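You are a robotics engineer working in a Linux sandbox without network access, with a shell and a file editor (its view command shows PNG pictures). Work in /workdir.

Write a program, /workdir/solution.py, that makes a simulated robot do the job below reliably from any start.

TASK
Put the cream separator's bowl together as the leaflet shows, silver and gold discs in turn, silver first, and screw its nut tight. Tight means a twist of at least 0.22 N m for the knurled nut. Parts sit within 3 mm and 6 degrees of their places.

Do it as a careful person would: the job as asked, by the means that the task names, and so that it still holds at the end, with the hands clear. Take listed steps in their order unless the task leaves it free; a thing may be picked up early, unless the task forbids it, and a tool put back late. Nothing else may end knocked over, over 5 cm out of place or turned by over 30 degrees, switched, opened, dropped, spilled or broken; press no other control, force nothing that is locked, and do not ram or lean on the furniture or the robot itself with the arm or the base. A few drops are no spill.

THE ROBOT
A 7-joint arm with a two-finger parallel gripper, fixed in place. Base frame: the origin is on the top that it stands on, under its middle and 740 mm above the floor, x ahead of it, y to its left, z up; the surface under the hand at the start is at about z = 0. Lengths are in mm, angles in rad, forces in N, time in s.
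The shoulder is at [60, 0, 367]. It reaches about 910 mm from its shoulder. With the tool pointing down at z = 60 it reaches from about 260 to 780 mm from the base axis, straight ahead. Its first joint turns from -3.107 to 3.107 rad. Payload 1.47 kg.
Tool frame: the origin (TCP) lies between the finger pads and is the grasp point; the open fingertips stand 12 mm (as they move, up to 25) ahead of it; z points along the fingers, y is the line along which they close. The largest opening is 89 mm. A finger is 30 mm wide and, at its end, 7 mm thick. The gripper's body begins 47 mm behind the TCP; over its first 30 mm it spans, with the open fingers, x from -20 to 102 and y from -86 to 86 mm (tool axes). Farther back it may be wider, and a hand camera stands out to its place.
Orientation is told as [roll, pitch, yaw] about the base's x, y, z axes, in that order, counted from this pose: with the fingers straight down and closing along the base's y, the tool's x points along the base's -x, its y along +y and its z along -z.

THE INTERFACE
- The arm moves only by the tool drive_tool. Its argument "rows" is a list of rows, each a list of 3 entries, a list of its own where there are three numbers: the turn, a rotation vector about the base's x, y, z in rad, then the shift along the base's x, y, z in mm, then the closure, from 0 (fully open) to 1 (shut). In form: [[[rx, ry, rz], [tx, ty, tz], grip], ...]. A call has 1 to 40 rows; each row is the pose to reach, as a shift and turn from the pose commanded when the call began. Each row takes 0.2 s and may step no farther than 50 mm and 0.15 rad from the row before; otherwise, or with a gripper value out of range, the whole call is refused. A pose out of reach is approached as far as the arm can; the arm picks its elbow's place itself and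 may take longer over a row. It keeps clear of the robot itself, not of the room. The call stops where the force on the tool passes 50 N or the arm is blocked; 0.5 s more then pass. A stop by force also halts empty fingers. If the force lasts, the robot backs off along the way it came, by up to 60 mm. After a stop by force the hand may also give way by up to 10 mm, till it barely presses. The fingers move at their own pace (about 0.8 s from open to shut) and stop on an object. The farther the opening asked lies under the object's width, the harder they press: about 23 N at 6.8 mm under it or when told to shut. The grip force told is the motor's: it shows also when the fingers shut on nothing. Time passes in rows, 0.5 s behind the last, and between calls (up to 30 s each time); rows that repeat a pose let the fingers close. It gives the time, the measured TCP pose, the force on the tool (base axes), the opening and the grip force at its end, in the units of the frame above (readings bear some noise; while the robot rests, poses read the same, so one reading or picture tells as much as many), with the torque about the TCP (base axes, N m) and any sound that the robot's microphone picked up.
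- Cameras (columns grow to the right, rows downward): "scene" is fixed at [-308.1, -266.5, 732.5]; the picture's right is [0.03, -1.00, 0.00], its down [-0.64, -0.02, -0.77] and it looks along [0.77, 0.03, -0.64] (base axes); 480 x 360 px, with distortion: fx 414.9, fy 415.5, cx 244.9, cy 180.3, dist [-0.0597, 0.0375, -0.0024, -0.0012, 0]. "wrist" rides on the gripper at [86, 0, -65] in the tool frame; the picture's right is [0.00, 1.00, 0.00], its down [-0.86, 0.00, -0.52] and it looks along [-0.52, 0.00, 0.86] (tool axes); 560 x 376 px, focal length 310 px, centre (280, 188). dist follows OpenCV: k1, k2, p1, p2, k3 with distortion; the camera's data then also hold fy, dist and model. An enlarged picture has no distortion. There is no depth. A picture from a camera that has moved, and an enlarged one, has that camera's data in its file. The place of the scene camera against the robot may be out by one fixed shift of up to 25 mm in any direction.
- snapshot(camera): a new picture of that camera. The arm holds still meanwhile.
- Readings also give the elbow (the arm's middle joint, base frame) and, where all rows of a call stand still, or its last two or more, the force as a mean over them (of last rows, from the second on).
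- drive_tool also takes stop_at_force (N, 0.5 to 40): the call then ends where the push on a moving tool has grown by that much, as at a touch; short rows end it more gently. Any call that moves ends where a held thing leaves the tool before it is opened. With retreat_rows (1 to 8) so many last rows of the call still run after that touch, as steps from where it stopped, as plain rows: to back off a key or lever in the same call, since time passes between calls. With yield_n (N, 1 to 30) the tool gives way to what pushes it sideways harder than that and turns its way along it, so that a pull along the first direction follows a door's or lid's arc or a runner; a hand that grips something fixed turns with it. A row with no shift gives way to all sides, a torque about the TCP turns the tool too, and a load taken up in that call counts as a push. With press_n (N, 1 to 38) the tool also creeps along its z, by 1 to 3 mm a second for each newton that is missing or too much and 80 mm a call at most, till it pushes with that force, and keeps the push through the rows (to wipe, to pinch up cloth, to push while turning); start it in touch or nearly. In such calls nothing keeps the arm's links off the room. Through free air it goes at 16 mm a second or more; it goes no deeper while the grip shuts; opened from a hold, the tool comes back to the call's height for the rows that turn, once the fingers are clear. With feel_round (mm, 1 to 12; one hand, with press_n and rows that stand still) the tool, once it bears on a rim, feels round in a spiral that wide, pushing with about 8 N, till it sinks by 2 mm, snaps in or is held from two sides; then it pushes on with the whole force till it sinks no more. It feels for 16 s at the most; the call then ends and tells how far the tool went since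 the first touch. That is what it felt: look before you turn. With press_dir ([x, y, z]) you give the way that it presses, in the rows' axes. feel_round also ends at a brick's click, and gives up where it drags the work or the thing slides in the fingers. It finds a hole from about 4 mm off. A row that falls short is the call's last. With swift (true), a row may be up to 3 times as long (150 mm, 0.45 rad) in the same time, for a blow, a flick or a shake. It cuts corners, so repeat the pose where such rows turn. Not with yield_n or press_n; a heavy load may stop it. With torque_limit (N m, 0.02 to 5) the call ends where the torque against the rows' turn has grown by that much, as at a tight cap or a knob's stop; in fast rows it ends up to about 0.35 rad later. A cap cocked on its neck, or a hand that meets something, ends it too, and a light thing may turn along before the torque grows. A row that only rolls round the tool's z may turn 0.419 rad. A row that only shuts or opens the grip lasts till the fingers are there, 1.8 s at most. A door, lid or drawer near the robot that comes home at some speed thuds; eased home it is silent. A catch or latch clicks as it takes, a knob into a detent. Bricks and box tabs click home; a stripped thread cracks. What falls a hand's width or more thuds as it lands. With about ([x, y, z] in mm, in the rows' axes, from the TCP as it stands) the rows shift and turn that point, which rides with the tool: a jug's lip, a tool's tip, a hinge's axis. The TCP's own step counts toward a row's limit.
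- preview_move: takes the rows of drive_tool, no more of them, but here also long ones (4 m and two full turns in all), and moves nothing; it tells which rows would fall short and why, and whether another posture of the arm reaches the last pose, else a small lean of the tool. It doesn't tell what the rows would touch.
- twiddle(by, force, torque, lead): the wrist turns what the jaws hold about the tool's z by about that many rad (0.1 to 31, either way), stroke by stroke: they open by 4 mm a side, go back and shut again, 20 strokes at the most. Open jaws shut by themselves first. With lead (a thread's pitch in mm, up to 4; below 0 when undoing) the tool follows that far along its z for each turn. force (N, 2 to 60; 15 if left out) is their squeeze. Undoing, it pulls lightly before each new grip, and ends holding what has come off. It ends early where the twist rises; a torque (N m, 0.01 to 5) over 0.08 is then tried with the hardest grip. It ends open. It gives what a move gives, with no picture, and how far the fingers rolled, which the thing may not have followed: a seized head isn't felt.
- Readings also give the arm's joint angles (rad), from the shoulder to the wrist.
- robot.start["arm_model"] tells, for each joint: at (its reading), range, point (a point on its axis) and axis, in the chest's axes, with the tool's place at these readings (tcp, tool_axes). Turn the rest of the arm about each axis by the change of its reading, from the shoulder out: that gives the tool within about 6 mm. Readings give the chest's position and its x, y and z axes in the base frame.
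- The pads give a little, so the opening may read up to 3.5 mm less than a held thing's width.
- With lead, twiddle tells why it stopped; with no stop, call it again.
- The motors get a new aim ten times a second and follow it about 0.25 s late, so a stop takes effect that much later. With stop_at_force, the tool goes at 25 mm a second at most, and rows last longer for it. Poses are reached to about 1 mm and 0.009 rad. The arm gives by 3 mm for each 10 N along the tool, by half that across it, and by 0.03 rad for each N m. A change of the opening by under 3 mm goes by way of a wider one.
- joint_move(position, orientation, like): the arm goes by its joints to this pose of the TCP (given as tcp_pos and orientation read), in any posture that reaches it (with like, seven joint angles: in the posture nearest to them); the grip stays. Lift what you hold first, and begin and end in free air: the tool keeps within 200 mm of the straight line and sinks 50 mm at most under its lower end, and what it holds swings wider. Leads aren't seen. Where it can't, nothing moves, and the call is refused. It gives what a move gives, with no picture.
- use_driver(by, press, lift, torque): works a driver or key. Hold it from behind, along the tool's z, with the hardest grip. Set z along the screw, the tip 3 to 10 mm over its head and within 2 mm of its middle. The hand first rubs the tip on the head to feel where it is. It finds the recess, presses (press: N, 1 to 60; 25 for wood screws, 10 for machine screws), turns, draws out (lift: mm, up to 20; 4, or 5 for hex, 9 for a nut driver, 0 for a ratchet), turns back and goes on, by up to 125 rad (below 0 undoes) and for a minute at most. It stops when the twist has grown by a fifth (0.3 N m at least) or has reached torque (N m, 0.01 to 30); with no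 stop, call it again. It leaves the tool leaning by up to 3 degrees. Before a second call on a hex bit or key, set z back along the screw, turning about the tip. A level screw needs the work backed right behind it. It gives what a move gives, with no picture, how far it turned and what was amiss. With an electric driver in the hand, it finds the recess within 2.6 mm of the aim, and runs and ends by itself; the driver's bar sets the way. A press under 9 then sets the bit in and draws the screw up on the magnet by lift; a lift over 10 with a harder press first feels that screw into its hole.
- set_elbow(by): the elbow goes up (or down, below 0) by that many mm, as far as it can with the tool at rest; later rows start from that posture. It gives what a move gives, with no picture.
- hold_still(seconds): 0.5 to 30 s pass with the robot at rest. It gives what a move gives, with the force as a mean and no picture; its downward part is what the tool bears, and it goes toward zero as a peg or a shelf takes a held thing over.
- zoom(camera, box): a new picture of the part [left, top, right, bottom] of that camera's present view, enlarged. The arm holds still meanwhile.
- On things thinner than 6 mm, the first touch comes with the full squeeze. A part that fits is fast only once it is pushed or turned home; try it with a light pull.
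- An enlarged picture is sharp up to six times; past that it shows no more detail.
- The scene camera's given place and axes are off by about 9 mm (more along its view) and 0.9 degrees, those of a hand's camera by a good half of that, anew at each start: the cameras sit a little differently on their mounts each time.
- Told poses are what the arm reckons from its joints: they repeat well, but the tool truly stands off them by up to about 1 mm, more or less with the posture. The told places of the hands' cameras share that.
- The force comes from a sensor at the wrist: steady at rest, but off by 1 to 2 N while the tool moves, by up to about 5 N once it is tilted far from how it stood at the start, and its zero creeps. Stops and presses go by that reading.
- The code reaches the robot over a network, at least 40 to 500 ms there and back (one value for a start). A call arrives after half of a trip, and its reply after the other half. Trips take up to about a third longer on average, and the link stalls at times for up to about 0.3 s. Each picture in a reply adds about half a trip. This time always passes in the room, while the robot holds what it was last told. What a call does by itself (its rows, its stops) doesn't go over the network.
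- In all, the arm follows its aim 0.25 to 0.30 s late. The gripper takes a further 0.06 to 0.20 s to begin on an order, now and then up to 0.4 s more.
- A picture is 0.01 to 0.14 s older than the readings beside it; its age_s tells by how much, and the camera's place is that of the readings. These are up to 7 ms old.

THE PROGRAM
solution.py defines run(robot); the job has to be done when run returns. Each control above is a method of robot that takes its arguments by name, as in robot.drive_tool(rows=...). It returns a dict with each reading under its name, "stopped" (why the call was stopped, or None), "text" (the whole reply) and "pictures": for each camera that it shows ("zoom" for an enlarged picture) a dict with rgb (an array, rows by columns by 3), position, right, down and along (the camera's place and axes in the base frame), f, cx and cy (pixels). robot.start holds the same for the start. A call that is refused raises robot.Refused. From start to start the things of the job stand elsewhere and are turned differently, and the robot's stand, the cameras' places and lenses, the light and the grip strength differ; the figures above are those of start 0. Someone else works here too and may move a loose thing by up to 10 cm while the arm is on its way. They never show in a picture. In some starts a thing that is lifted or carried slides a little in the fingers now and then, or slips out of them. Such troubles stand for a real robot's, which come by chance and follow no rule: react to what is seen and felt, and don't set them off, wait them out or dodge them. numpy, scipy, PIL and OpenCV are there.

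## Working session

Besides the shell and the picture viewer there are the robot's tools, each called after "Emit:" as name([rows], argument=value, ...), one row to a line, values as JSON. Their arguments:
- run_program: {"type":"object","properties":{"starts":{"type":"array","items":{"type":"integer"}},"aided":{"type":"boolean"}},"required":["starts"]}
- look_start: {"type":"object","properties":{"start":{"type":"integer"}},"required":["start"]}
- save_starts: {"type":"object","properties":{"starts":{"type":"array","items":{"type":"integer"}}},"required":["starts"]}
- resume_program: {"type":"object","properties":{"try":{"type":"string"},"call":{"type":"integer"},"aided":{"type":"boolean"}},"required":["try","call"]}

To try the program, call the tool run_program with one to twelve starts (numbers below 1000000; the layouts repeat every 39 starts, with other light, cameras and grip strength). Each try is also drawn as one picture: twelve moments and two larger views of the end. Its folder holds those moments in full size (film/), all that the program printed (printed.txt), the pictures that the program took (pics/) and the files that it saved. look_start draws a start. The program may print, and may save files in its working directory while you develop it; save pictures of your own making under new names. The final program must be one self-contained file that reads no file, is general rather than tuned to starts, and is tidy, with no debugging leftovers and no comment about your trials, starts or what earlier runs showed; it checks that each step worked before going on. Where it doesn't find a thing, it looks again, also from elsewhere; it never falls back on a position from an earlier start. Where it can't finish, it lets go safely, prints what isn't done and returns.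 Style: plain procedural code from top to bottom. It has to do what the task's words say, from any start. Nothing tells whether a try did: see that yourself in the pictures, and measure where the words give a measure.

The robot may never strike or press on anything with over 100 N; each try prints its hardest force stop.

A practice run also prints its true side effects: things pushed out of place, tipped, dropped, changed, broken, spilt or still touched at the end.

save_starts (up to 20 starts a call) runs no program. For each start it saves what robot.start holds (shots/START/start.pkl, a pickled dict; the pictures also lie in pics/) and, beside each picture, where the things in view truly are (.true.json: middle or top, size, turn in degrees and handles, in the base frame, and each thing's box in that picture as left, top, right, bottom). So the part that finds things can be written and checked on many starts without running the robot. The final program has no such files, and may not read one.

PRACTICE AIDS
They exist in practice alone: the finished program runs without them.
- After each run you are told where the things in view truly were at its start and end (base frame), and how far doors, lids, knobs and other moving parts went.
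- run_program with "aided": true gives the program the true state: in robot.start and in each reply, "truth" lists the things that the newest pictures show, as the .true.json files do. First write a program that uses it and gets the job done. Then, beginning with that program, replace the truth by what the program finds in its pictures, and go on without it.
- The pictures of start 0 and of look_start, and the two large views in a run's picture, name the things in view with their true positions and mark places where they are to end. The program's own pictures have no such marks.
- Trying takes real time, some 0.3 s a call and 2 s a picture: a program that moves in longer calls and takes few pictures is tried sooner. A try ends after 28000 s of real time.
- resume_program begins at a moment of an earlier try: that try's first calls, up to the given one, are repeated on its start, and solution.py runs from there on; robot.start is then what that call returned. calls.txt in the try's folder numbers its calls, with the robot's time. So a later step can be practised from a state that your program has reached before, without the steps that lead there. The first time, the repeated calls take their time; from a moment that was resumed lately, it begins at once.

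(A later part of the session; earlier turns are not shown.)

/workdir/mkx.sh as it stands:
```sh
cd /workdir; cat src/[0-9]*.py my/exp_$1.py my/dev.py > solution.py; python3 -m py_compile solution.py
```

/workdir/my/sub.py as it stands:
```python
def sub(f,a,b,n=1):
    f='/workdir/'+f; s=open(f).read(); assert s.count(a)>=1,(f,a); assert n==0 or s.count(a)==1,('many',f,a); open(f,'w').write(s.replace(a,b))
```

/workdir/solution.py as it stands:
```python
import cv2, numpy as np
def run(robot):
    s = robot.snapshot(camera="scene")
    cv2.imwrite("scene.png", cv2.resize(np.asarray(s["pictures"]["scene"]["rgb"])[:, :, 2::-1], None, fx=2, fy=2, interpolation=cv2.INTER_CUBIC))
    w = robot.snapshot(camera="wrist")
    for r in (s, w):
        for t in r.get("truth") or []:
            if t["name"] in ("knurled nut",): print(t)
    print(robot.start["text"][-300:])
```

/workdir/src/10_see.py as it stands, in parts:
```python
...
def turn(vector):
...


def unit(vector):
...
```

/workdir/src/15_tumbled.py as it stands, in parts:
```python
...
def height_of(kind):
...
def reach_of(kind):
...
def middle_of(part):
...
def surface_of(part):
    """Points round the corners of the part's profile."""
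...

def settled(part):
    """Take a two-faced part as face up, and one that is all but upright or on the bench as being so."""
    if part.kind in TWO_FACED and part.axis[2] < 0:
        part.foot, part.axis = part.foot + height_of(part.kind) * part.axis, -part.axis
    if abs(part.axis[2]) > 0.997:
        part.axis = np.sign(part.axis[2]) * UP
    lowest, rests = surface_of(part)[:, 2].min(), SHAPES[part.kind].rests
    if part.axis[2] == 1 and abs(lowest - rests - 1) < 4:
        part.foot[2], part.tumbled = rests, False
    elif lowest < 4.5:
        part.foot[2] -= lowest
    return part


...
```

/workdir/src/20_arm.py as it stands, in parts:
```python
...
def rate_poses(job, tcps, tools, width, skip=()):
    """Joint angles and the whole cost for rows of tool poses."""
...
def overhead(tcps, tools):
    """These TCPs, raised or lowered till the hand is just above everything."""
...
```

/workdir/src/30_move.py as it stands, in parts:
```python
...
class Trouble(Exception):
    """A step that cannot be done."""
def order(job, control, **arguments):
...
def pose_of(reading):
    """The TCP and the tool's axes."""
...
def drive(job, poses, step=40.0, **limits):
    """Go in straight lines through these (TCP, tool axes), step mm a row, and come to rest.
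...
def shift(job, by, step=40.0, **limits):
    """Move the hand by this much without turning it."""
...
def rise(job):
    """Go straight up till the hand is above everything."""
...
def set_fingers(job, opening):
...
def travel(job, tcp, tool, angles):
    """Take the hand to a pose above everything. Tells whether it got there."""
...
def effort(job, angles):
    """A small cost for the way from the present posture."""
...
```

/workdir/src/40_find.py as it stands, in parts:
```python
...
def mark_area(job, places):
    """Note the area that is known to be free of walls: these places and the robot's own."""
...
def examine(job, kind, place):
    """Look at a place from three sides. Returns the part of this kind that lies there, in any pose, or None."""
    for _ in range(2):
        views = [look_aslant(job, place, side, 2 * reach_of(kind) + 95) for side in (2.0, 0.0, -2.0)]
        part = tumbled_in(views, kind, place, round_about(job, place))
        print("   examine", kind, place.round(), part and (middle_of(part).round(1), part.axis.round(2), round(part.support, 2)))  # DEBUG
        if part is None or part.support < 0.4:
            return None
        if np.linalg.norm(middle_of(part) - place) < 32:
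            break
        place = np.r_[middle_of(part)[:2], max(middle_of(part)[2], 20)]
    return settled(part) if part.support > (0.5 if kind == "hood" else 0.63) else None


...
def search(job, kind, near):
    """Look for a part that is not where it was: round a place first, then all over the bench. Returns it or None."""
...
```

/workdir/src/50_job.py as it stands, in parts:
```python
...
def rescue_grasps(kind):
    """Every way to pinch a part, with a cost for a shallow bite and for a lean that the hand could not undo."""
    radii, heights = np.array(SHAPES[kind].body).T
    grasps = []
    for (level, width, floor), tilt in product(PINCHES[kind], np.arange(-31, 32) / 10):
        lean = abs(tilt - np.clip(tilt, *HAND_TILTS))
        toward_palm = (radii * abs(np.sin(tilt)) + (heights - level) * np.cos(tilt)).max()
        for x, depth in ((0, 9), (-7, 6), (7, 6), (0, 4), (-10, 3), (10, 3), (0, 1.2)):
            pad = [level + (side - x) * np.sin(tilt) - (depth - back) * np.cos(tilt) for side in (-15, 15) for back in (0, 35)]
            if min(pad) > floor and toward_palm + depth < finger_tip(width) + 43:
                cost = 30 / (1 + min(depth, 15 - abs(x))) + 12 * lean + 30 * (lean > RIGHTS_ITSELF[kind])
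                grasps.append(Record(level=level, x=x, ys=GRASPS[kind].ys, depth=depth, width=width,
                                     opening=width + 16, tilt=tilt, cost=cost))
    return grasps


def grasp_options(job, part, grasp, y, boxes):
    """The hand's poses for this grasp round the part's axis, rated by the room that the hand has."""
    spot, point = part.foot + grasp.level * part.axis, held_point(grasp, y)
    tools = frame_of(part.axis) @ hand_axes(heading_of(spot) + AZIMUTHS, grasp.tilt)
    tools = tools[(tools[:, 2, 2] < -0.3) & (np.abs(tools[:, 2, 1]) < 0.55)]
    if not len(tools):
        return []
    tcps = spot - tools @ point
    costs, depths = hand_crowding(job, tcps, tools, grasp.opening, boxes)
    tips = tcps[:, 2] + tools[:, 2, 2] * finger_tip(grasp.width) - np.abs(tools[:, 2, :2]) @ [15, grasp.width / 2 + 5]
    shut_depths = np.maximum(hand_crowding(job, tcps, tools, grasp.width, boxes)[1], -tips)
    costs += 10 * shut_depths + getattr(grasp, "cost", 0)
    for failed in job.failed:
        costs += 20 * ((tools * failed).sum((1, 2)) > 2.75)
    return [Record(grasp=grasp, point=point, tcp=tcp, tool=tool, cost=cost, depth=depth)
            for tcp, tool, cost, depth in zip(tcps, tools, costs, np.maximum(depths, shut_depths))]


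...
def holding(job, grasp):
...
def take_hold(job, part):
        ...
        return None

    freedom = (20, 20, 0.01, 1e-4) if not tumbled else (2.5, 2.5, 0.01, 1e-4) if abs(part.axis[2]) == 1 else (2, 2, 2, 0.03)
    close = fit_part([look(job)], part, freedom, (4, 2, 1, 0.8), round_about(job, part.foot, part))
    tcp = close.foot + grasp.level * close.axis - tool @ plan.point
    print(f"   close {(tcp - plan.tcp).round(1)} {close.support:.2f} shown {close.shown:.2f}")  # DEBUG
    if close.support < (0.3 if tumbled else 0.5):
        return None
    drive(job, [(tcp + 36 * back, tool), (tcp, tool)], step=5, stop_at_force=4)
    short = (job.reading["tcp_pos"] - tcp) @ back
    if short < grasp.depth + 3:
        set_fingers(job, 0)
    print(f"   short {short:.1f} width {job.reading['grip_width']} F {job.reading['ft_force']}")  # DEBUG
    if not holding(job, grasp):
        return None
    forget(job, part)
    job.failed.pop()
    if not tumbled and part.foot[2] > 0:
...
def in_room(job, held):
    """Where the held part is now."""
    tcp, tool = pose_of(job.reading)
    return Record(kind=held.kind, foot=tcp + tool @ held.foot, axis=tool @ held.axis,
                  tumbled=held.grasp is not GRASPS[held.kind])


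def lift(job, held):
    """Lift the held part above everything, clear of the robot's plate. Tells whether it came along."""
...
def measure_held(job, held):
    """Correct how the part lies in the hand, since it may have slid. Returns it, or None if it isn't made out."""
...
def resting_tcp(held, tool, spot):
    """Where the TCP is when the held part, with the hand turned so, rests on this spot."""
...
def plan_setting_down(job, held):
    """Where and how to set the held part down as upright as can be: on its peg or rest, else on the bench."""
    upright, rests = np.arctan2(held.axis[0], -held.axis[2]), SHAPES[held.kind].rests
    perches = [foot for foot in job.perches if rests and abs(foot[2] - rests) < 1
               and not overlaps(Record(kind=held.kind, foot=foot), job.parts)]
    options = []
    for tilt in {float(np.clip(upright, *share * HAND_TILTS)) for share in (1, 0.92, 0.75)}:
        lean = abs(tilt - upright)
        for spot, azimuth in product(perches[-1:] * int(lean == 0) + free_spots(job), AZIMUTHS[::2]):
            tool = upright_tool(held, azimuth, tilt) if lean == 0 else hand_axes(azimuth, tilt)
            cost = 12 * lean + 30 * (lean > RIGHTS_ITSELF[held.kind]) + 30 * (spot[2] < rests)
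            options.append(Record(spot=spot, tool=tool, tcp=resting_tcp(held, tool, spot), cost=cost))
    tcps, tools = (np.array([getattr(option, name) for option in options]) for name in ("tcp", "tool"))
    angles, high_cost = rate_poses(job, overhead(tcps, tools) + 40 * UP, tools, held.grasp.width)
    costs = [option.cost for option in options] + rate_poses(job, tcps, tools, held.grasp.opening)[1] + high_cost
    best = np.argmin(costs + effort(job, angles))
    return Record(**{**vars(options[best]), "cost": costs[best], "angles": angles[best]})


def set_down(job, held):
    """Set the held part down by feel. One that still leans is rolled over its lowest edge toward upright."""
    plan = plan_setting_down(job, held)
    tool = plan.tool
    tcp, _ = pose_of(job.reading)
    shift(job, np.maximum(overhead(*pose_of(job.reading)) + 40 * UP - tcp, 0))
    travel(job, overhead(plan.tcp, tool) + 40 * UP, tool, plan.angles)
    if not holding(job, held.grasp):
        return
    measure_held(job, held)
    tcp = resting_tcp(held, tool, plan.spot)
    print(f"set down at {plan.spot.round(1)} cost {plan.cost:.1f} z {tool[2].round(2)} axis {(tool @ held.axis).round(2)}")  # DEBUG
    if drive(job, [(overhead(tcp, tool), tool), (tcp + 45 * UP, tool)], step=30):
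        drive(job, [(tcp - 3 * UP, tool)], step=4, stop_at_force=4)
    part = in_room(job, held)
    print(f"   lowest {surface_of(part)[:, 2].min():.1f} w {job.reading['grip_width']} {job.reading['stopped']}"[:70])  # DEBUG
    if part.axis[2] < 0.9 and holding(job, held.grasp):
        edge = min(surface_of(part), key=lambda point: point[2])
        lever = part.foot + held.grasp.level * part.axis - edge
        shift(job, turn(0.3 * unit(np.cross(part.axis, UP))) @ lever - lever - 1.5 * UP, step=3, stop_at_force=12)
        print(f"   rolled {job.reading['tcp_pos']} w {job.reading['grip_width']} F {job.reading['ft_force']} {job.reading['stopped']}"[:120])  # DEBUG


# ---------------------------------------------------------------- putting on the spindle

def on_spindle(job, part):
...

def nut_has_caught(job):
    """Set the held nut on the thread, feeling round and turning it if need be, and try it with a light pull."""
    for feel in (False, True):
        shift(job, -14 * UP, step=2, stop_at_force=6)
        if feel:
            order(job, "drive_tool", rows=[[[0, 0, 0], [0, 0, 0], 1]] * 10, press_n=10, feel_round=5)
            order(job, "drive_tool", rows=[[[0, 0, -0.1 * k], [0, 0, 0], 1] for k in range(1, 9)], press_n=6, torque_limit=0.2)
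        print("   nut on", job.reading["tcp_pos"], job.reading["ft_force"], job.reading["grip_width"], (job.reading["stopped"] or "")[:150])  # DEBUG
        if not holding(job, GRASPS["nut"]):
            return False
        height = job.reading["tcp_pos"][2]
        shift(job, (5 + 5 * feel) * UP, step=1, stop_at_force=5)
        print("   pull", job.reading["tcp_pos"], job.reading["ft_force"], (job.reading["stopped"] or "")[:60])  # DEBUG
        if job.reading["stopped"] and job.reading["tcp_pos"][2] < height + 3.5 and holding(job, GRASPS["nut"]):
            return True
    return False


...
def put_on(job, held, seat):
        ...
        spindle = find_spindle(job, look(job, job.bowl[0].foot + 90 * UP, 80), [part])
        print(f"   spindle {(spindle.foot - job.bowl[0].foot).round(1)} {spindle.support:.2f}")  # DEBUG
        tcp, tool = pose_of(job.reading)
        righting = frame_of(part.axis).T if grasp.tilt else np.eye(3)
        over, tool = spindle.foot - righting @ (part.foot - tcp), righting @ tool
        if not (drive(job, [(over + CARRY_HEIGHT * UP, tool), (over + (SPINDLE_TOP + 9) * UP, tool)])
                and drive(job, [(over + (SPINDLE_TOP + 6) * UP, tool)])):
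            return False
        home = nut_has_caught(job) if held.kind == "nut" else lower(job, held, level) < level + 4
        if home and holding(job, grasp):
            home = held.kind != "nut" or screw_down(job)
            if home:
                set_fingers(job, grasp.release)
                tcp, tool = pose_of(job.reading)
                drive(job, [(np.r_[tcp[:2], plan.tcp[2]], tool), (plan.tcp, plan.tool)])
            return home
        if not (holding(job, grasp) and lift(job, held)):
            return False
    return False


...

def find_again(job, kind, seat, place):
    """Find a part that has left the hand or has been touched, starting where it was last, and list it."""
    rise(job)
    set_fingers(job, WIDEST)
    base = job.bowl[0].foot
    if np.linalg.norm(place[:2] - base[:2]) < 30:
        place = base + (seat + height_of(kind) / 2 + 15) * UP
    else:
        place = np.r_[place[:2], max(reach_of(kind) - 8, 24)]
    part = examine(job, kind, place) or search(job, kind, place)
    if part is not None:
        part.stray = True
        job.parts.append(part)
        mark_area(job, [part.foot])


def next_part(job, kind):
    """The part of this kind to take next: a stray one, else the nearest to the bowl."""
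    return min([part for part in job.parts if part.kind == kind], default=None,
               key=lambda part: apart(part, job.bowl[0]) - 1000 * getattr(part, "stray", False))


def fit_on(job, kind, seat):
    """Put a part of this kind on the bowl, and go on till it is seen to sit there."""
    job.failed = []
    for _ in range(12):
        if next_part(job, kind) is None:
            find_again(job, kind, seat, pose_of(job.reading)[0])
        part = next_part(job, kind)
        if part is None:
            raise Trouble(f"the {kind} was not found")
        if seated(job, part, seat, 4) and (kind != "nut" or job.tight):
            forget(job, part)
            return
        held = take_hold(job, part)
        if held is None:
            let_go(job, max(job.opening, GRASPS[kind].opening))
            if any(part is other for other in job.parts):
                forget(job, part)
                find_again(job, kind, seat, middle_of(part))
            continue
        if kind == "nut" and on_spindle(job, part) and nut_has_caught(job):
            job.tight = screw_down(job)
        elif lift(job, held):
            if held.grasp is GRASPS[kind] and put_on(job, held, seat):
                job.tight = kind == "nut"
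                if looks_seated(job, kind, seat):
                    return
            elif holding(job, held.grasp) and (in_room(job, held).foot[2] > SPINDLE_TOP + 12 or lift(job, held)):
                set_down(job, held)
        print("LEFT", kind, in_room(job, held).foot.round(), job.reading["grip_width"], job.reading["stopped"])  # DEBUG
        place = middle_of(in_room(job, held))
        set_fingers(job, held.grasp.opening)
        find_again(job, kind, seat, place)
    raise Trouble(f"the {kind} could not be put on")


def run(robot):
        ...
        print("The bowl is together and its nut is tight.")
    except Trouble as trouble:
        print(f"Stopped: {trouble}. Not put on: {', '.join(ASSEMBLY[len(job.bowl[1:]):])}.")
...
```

```bash
cd /workdir/my && python3 - <<'E'
from sub import sub
J='src/50_job.py'
# C
sub(J,'opening=width + 16, tilt=tilt','opening=width + (8 if depth < 2 and kind != "ring" else 16), tilt=tilt')
sub(J,'''    drive(job, [(tcp + 36 * back, tool), (tcp, tool)], step=5, stop_at_force=4)
''','''    to_the_bench = 4 * (grasp.depth < 2)
    drive(job, [(tcp + 36 * back, tool), (tcp - to_the_bench * back, tool)], step=5, stop_at_force=4)
''')
# failed poses shared
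sub(J,'''def grasp_options(''','''def failed_before(job, tools):
    """A cost for each of these tool axes that is like one with which this step has failed."""
    return sum(20 * ((tools * failed).sum((1, 2)) > 2.75) for failed in job.failed)


def grasp_options(''')
sub(J,'''    costs += 10 * shut_depths + getattr(grasp, "cost", 0)
    for failed in job.failed:
        costs += 20 * ((tools * failed).sum((1, 2)) > 2.75)
''','''    costs += 10 * shut_depths + getattr(grasp, "cost", 0) + failed_before(job, tools)
''')
sub(J,'''rate_poses(job, tcps, tools, held.grasp.opening)[1] + high_cost
    best = np.argmin(costs + effort(job, angles))
''','''rate_poses(job, tcps, tools, held.grasp.opening)[1] + high_cost
    best = np.argmin(costs + effort(job, angles) + failed_before(job, tools))
''')
s=open('/workdir/'+J).read()
a=s.index('def set_down'); b=s.index('# ---------------------------------------------------------------- putting on the spindle')
s=s[:a]+'''def roll_toward_upright(job, held):
    """Roll a held part that leans on the bench over its lowest edge, so that it falls on its foot when let go."""
    part = in_room(job, held)
    if part.axis[2] < 0.9 and holding(job, held.grasp):
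        edge = min(surface_of(part), key=lambda point: point[2])
        lever = part.foot + held.grasp.level * part.axis - edge
        shift(job, turn(0.3 * unit(np.cross(part.axis, UP))) @ lever - lever - 1.5 * UP, step=3, stop_at_force=12)
        print(f"   rolled {job.reading['tcp_pos']} w {job.reading['grip_width']} F {job.reading['ft_force']} {job.reading['stopped']}"[:120])  # DEBUG


def set_down(job, held):
    """Set the held part down by feel; where the hand is held up on the way, go at it in another pose."""
    for _ in range(3):
        plan = plan_setting_down(job, held)
        shift(job, np.maximum(overhead(*pose_of(job.reading)) + 40 * UP - job.reading["tcp_pos"], 0))
        arrived = travel(job, overhead(plan.tcp, plan.tool) + 40 * UP, plan.tool, plan.angles)
        if not holding(job, held.grasp):
            return
        measure_held(job, held)
        tcp = resting_tcp(held, plan.tool, plan.spot)
        print(f"set down at {plan.spot.round(1)} cost {plan.cost:.1f} z {plan.tool[2].round(2)} axis {(plan.tool @ held.axis).round(2)}")  # DEBUG
        if arrived and drive(job, [(overhead(tcp, plan.tool), plan.tool), (tcp + 45 * UP, plan.tool)], step=30):
            drive(job, [(tcp - 3 * UP, plan.tool)], step=4, stop_at_force=4)
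        print(f"   lowest {surface_of(in_room(job, held))[:, 2].min():.1f} w {job.reading['grip_width']} {job.reading['stopped']}"[:70])  # DEBUG
        if job.reading["tcp_pos"][2] < tcp[2] + 20 or not holding(job, held.grasp):
            roll_toward_upright(job, held)
            return
        job.failed.append(plan.tool)


'''+s[b:]
open('/workdir/'+J,'w').write(s)
# A
sub(J,'''def nut_has_caught(job):
    """Set the held nut on the thread, feeling round and turning it if need be, and try it with a light pull."""
    for feel in (False, True):
        shift(job, -14 * UP, step=2, stop_at_force=6)
        if feel:
            order(job, "drive_tool", rows=[[[0, 0, 0], [0, 0, 0], 1]] * 10, press_n=10, feel_round=5)
            order(job, "drive_tool", rows=[[[0, 0, -0.1 * k], [0, 0, 0], 1] for k in range(1, 9)], press_n=6, torque_limit=0.2)
        print("   nut on", job.reading["tcp_pos"], job.reading["ft_force"], job.reading["grip_width"], (job.reading["stopped"] or "")[:150])  # DEBUG
        if not holding(job, GRASPS["nut"]):
            return False
        height = job.reading["tcp_pos"][2]
        shift(job, (5 + 5 * feel) * UP, step=1, stop_at_force=5)
        print("   pull", job.reading["tcp_pos"], job.reading["ft_force"], (job.reading["stopped"] or "")[:60])  # DEBUG
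        if job.reading["stopped"] and job.reading["tcp_pos"][2] < height + 3.5 and holding(job, GRASPS["nut"]):
            return True
    return False
''','''def resists_pull(job, held, pull):
    """Whether the held nut stays on the spindle under a light pull of this length."""
    height = job.reading["tcp_pos"][2]
    shift(job, pull * UP, step=1, stop_at_force=5)
    print("   pull", job.reading["tcp_pos"], job.reading["ft_force"], (job.reading["stopped"] or "")[:60])  # DEBUG
    return bool(job.reading["stopped"]) and job.reading["tcp_pos"][2] < height + 3.5 and holding(job, held.grasp)


def start_nut(job, held):
    """Set the held nut on the thread, feeling round and turning it if need be. Tells whether it has caught.

    Its faces look alike, but face down it slides over the thread; it is then noted as being so.
    """
    for feel in (False, True):
        shift(job, -14 * UP, step=2, stop_at_force=6)
        if feel:
            order(job, "drive_tool", rows=[[[0, 0, 0], [0, 0, 0], 1]] * 10, press_n=10, feel_round=5)
            order(job, "drive_tool", rows=[[[0, 0, -0.1 * k], [0, 0, 0], 1] for k in range(1, 9)], press_n=6, torque_limit=0.2)
        print("   nut on", job.reading["tcp_pos"], in_room(job, held).foot.round(1), job.reading["ft_force"], job.reading["grip_width"], (job.reading["stopped"] or "")[:150])  # DEBUG
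        if not holding(job, held.grasp):
            return False
        if in_room(job, held).foot[2] < SPINDLE_TOP - 4.5:
            turn_over(held)
            return False
        if resists_pull(job, held, 10 if feel else 5):
            return True
    return False
''')
sub(J,'home = nut_has_caught(job) if held.kind','home = start_nut(job, held) if held.kind')
sub(J,'''        if not (holding(job, grasp) and lift(job, held)):
            return False
''','''        if not (holding(job, grasp) and lift(job, held)) or in_room(job, held).axis[2] < 0:
            return False
''')
sub('src/15_tumbled.py','''def settled(part):
    """Take a two-faced part as face up, and one that is all but upright or on the bench as being so."""
    if part.kind in TWO_FACED and part.axis[2] < 0:
        part.foot, part.axis = part.foot + height_of(part.kind) * part.axis, -part.axis
''','''def turn_over(part):
    """Take the part's other face for its foot."""
    part.foot, part.axis = part.foot + height_of(part.kind) * part.axis, -part.axis


def settled(part, last_axis):
    """Take a part that is all but upright or on the bench as being so, and a two-faced one as facing as it did."""
    if part.kind in TWO_FACED and part.axis @ last_axis < 0:
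        turn_over(part)
''')
F='src/40_find.py'
sub(F,'''    return settled(part) if part.support''','''    return part if part.support''')
s=open('/workdir/'+J).read()
a=s.index('def find_again'); b=s.index('def next_part')
s=s[:a]+'''def find_again(job, last, seat):
    """Find a part that has left the hand or has been touched, starting where it was last, and list it."""
    rise(job)
    set_fingers(job, WIDEST)
    kind, base, place = last.kind, job.bowl[0].foot, middle_of(last)
    if np.linalg.norm(place[:2] - base[:2]) < 30:
        place = base + (seat + height_of(kind) / 2 + 15) * UP
    else:
        place = np.r_[place[:2], max(reach_of(kind) - 8, 24)]
    part = examine(job, kind, place) or search(job, kind, place)
    if part is not None:
        part.stray = True
        job.parts.append(settled(part, last.axis if kind == "nut" else UP))
        mark_area(job, [part.foot])


'''+s[b:]
open('/workdir/'+J,'w').write(s)
sub(J,'find_again(job, kind, seat, pose_of(job.reading)[0])','find_again(job, Record(kind=kind, foot=pose_of(job.reading)[0], axis=UP), seat)')
sub(J,'find_again(job, kind, seat, middle_of(part))','find_again(job, part, seat)')
sub(J,'''on_spindle(job, part) and nut_has_caught(job):''','''on_spindle(job, part) and resists_pull(job, held, 5):''')
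sub(J,'''        place = middle_of(in_room(job, held))
        set_fingers(job, held.grasp.opening)
        find_again(job, kind, seat, place)
''','''        last = in_room(job, held)
        set_fingers(job, held.grasp.opening)
        find_again(job, last, seat)
''')
sub(J,'except Trouble as trouble:','except (Trouble, robot.Refused) as trouble:')
E
cd ..; sh mk.sh; grep -n "nut" runs/015_start16/out.txt | head -12 | cut -c1-140
```

```text
210:[677] pick nut at [453.1 267.6   0. ] cost 1.0 depth 0.0 grasp (9, 0, 5.5, 0.0) z [ 0.  0. -1.]
213:[683] DROP nut arc_to 4 8
214:[685] LEFT nut [211. 296. 141.] 0.0 None
215:[694]    examine nut [211. 296.  24.] (array([255.2, 290.1,  13.7]), array([ 0.02, -0.96, -0.28]), 0.61)
216:[700]    examine nut [255. 290.  20.] (array([263.8, 297.5,  25.6]), array([ 0.97,  0.01, -0.24]), 0.57)
217:[708]    examine nut [309. 285.  20.] (array([311.2, 284.7,   7.6]), array([ 0.  , -0.02, -1.  ]), 0.97)
218:[711] pick nut at [311.  285.3   0. ] cost 2.3 depth 0.0 grasp (9, 0, 5.5, 0.0) z [ 0.  0. -1.]
223:[723]    nut on [219.5, 338.8, 145.9] [-0.9, 0.6, 2.5] 33.9 
225:[727]    nut on [219.8, 339.1, 144.6] [1.4, 3.0, 4.5] 33.9 
232:[733] LEFT nut [221. 340. 123.] 50.8 None
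233:[742]    examine nut [219. 340. 140.] (array([219.2, 339.9, 125.8]), array([-0.02,  0.  , -1.  ]), 0.94)
234:[745] pick nut at [219.1 339.9 118.8] cost 3.0 depth 0.0 grasp (9, 0, 5.5, 0.0) z [ 0.  0. -1.]
```

```bash
cd /workdir/my && python3 - <<'E'
from sub import sub
sub('src/50_job.py','tumbled=held.grasp is not GRASPS[held.kind])','tumbled=held.grasp is not GRASPS[held.kind] or held.axis[2] > 0)')
E
cat > exp_nut.py <<'E'


_put_on, _fit_on, _S = put_on, fit_on, Record(n=0)
def put_on(job, held, seat):
    _S.n += 1
    if _S.n == 1:
        turn_over(held); print("PRETEND"); return False
    return _put_on(job, held, seat)
def screw_down(job):
    raise Trouble("caught")
def fit_on(job, kind, seat):
    _fit_on(job, "nut", 118)
E
cd ..; sh mkx.sh nut
```

```text
(no output)
```

Emit:
run_program(starts=[18,19,20,21])

```text
start 18: the program ran to its end; ended at 256 s after 132 calls; force stops 0; side effects: none; picture: runs/018_start18/film.png
truly, at the start (base frame, mm): silver disc middle [190.0, 695.0, 32.0], turned -75.0 degrees; gold disc middle [96.0, 716.0, 32.0], turned -75.0 degrees; silver disc middle [120.0, 629.0, 32.0], turned -75.0 degrees; gold disc middle [260.0, 761.0, 32.0], turned -75.0 degrees; silver disc middle [308.0, 588.0, 32.0], turned -75.0 degrees; gold disc middle [166.0, 782.0, 32.0], turned -75.0 degrees; silver disc middle [144.0, 543.0, 32.0], turned -75.0 degrees; gold disc middle [214.0, 609.0, 32.0], turned -75.0 degrees; silver disc middle [238.0, 522.0, 32.0], turned -75.0 degrees; gold disc middle [284.0, 675.0, 32.0], turned -75.0 degrees; sealing ring middle [445.0, 380.0, 14.0], turned -90.0 degrees; distributor middle [279.0, 208.0, 31.0], turned 131.0 degrees; necked disc middle [430.0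, 85.0, 17.0], turned 162.0 degrees; bowl hood middle [324.0, 316.0, 41.0], turned -116.0 degrees; knurled nut middle [436.0, 475.0, 7.0], turned 18.0 degrees; ring rest middle [445.0, 380.0, 6.0], turned -90.0 degrees
truly, at the end (base frame, mm): silver disc middle [190.0, 695.0, 32.0], turned -75.0 degrees; gold disc middle [96.0, 716.0, 32.0], turned -75.0 degrees; silver disc middle [120.0, 629.0, 32.0], turned -75.0 degrees; gold disc middle [260.0, 761.0, 32.0], turned -75.0 degrees; silver disc middle [308.0, 588.0, 32.0], turned -75.0 degrees; gold disc middle [166.0, 782.0, 32.0], turned -75.0 degrees; silver disc middle [144.0, 543.0, 32.0], turned -75.0 degrees; gold disc middle [214.0, 609.0, 32.0], turned -75.0 degrees; silver disc middle [238.0, 522.0, 32.0], turned -75.0 degrees; gold disc middle [284.0, 675.0, 32.0], turned -75.0 degrees; sealing ring middle [445.0, 380.0, 14.0], turned -90.0 degrees; distributor middle [279.0, 208.0, 31.0], turned 131.0 degrees; necked disc middle [430.0, 85.0, 17.0], turned 162.0 degrees; bowl hood middle [324.0, 316.0, 41.0], turned -116.0 degrees; knurled nut middle [220.0, 340.0, 132.0], turned -48.0 degrees; ring rest middle [445.0, 380.0, 6.0], turned -90.0 degrees
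[130] Stopped: caught. Not put on: ring, distributor, silver disc, gold disc, silver disc, gold disc, silver disc, gold disc, silver disc, gold disc, silver disc, gold disc, necked disc, hood, nut.

start 19: the program ran to its end; ended at 236 s after 168 calls; force stops 16, the hardest at 81 N; side effects: none; picture: runs/018_start19/film.png
truly, at the start (base frame, mm): silver disc middle [405.0, 616.0, 32.0], turned -149.0 degrees; gold disc middle [401.0, 712.0, 32.0], turned -149.0 degrees; silver disc middle [323.0, 666.0, 32.0], turned -149.0 degrees; gold disc middle [487.0, 566.0, 32.0], turned -149.0 degrees; silver disc middle [332.0, 474.0, 32.0], turned -149.0 degrees; gold disc middle [483.0, 662.0, 32.0], turned -149.0 degrees; silver disc middle [246.0, 620.0, 32.0], turned -149.0 degrees; gold disc middle [328.0, 570.0, 32.0], turned -149.0 degrees; silver disc middle [250.0, 524.0, 32.0], turned -149.0 degrees; gold disc middle [410.0, 520.0, 32.0], turned -149.0 degrees; sealing ring middle [411.0, 287.0, 14.0], turned -139.0 degrees; distributor middle [276.0, 102.0, 31.0], turned -59.0 degrees; necked disc middle [110.0, 280.0, 17.0], turned -70.0 degrees; bowl hood middle [280.0, 323.0, 41.0], turned -140.0 degrees; knurled nut middle [178.0, 179.0, 7.0], turned 39.0 degrees
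truly, at the end (base frame, mm): silver disc middle [405.0, 616.0, 32.0], turned -149.0 degrees; gold disc middle [401.0, 712.0, 32.0], turned -149.0 degrees; silver disc middle [323.0, 666.0, 32.0], turned -149.0 degrees; gold disc middle [487.0, 566.0, 32.0], turned -149.0 degrees; silver disc middle [332.0, 474.0, 32.0], turned -149.0 degrees; gold disc middle [483.0, 662.0, 32.0], turned -149.0 degrees; silver disc middle [246.0, 620.0, 32.0], turned -149.0 degrees; gold disc middle [328.0, 570.0, 32.0], turned -149.0 degrees; silver disc middle [250.0, 524.0, 32.0], turned -149.0 degrees; gold disc middle [410.0, 520.0, 32.0], turned -149.0 degrees; sealing ring middle [411.0, 287.0, 14.0], turned -139.0 degrees; distributor middle [276.0, 102.0, 31.0], turned -59.0 degrees; necked disc middle [110.0, 280.0, 17.0], turned -70.0 degrees; bowl hood middle [280.0, 323.0, 41.0], turned -140.0 degrees; knurled nut middle [-166.0, 292.0, 7.0], turned 78.0 degrees; separator leaflet middle [574.0, 212.0, 133.0], turned -135.0 degrees
[167] Stopped: the nut was not found. Not put on: ring, distributor, silver disc, gold disc, silver disc, gold disc, silver disc, gold disc, silver disc, gold disc, silver disc, gold disc, necked disc, hood, nut.

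start 20: the program ran to its end; ended at 356 s after 189 calls; force stops 0; side effects: none; picture: runs/018_start20/film.png
truly, at the start (base frame, mm): silver disc middle [365.0, -66.0, 32.0], turned -49.0 degrees; gold disc middle [272.0, -87.0, 32.0], turned -49.0 degrees; silver disc middle [330.0, -155.0, 32.0], turned -49.0 degrees; gold disc middle [400.0, 24.0, 32.0], turned -49.0 degrees; silver disc middle [518.0, -112.0, 32.0], turned -49.0 degrees; gold disc middle [306.0, 2.0, 32.0], turned -49.0 degrees; silver disc middle [389.0, -223.0, 32.0], turned -49.0 degrees; gold disc middle [424.0, -134.0, 32.0], turned -49.0 degrees; silver disc middle [483.0, -202.0, 32.0], turned -49.0 degrees; gold disc middle [459.0, -44.0, 32.0], turned -49.0 degrees; sealing ring middle [682.0, -124.0, 14.0], turned -45.0 degrees; distributor middle [826.0, -213.0, 31.0], turned -38.0 degrees; necked disc middle [759.0, -324.0, 17.0], turned 83.0 degrees; bowl hood middle [596.0, -221.0, 41.0], turned -49.0 degrees; knurled nut middle [583.0, -435.0, 7.0], turned -38.0 degrees; drying board middle [395.0, -100.0, 22.0], turned -49.0 degrees
truly, at the end (base frame, mm): silver disc middle [365.0, -66.0, 32.0], turned -49.0 degrees; gold disc middle [272.0, -87.0, 32.0], turned -49.0 degrees; silver disc middle [330.0, -155.0, 32.0], turned -49.0 degrees; gold disc middle [400.0, 24.0, 32.0], turned -49.0 degrees; silver disc middle [518.0, -112.0, 32.0], turned -49.0 degrees; gold disc middle [306.0, 2.0, 32.0], turned -49.0 degrees; silver disc middle [389.0, -223.0, 32.0], turned -49.0 degrees; gold disc middle [424.0, -134.0, 32.0], turned -49.0 degrees; silver disc middle [483.0, -202.0, 32.0], turned -49.0 degrees; gold disc middle [459.0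, -44.0, 32.0], turned -49.0 degrees; sealing ring middle [682.0, -124.0, 14.0], turned -45.0 degrees; distributor middle [826.0, -213.0, 31.0], turned -38.0 degrees; necked disc middle [759.0, -324.0, 17.0], turned 83.0 degrees; bowl hood middle [596.0, -221.0, 41.0], turned -49.0 degrees; knurled nut middle [552.0, -311.0, 132.0], turned 33.0 degrees; ring rest middle [682.0, -124.0, 6.0], turned -45.0 degrees
[187] Stopped: caught. Not put on: ring, distributor, silver disc, gold disc, silver disc, gold disc, silver disc, gold disc, silver disc, gold disc, silver disc, gold disc, necked disc, hood, nut.

start 21: the program ran to its end; ended at 379 s after 182 calls; force stops 0; side effects: none; picture: runs/018_start21/film.png
truly, at the start (base frame, mm): silver disc middle [722.0, 120.0, 32.0], turned -166.0 degrees; gold disc middle [744.0, 213.0, 32.0], turned -166.0 degrees; silver disc middle [657.0, 191.0, 32.0], turned -166.0 degrees; gold disc middle [786.0, 49.0, 32.0], turned -166.0 degrees; silver disc middle [612.0, 4.0, 32.0], turned -166.0 degrees; gold disc middle [809.0, 142.0, 32.0], turned -166.0 degrees; silver disc middle [570.0, 169.0, 32.0], turned -166.0 degrees; gold disc middle [634.0, 97.0, 32.0], turned -166.0 degrees; silver disc middle [547.0, 75.0, 32.0], turned -166.0 degrees; gold disc middle [699.0, 26.0, 32.0], turned -166.0 degrees; sealing ring middle [405.0, -76.0, 14.0], turned -177.0 degrees; distributor middle [255.0, -70.0, 31.0], turned 27.0 degrees; necked disc middle [293.0, 82.0, 17.0], turned -65.0 degrees; bowl hood middle [428.0, 41.0, 41.0], turned -6.0 degrees; knurled nut middle [599.0, -110.0, 7.0], turned 58.0 degrees; separator leaflet middle [523.0, -259.0, 133.0], turned -180.0 degrees
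truly, at the end (base frame, mm): silver disc middle [722.0, 120.0, 32.0], turned -166.0 degrees; gold disc middle [744.0, 213.0, 32.0], turned -166.0 degrees; silver disc middle [657.0, 191.0, 32.0], turned -166.0 degrees; gold disc middle [786.0, 49.0, 32.0], turned -166.0 degrees; silver disc middle [612.0, 4.0, 32.0], turned -166.0 degrees; gold disc middle [809.0, 142.0, 32.0], turned -166.0 degrees; silver disc middle [570.0, 169.0, 32.0], turned -166.0 degrees; gold disc middle [634.0, 97.0, 32.0], turned -166.0 degrees; silver disc middle [547.0, 75.0, 32.0], turned -166.0 degrees; gold disc middle [699.0, 26.0, 32.0], turned -166.0 degrees; sealing ring middle [405.0, -76.0, 14.0], turned -177.0 degrees; distributor middle [255.0, -70.0, 31.0], turned 27.0 degrees; necked disc middle [293.0, 82.0, 17.0], turned -65.0 degrees; bowl hood middle [428.0, 41.0, 41.0], turned -6.0 degrees; knurled nut middle [390.0, 130.0, 132.0], turned -91.0 degrees; ring rest middle [405.0, -76.0, 6.0], turned -177.0 degrees
[180] Stopped: caught. Not put on: ring, distributor, silver disc, gold disc, silver disc, gold disc, silver disc, gold disc, silver disc, gold disc, silver disc, gold disc, necked disc, hood, nut.
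```

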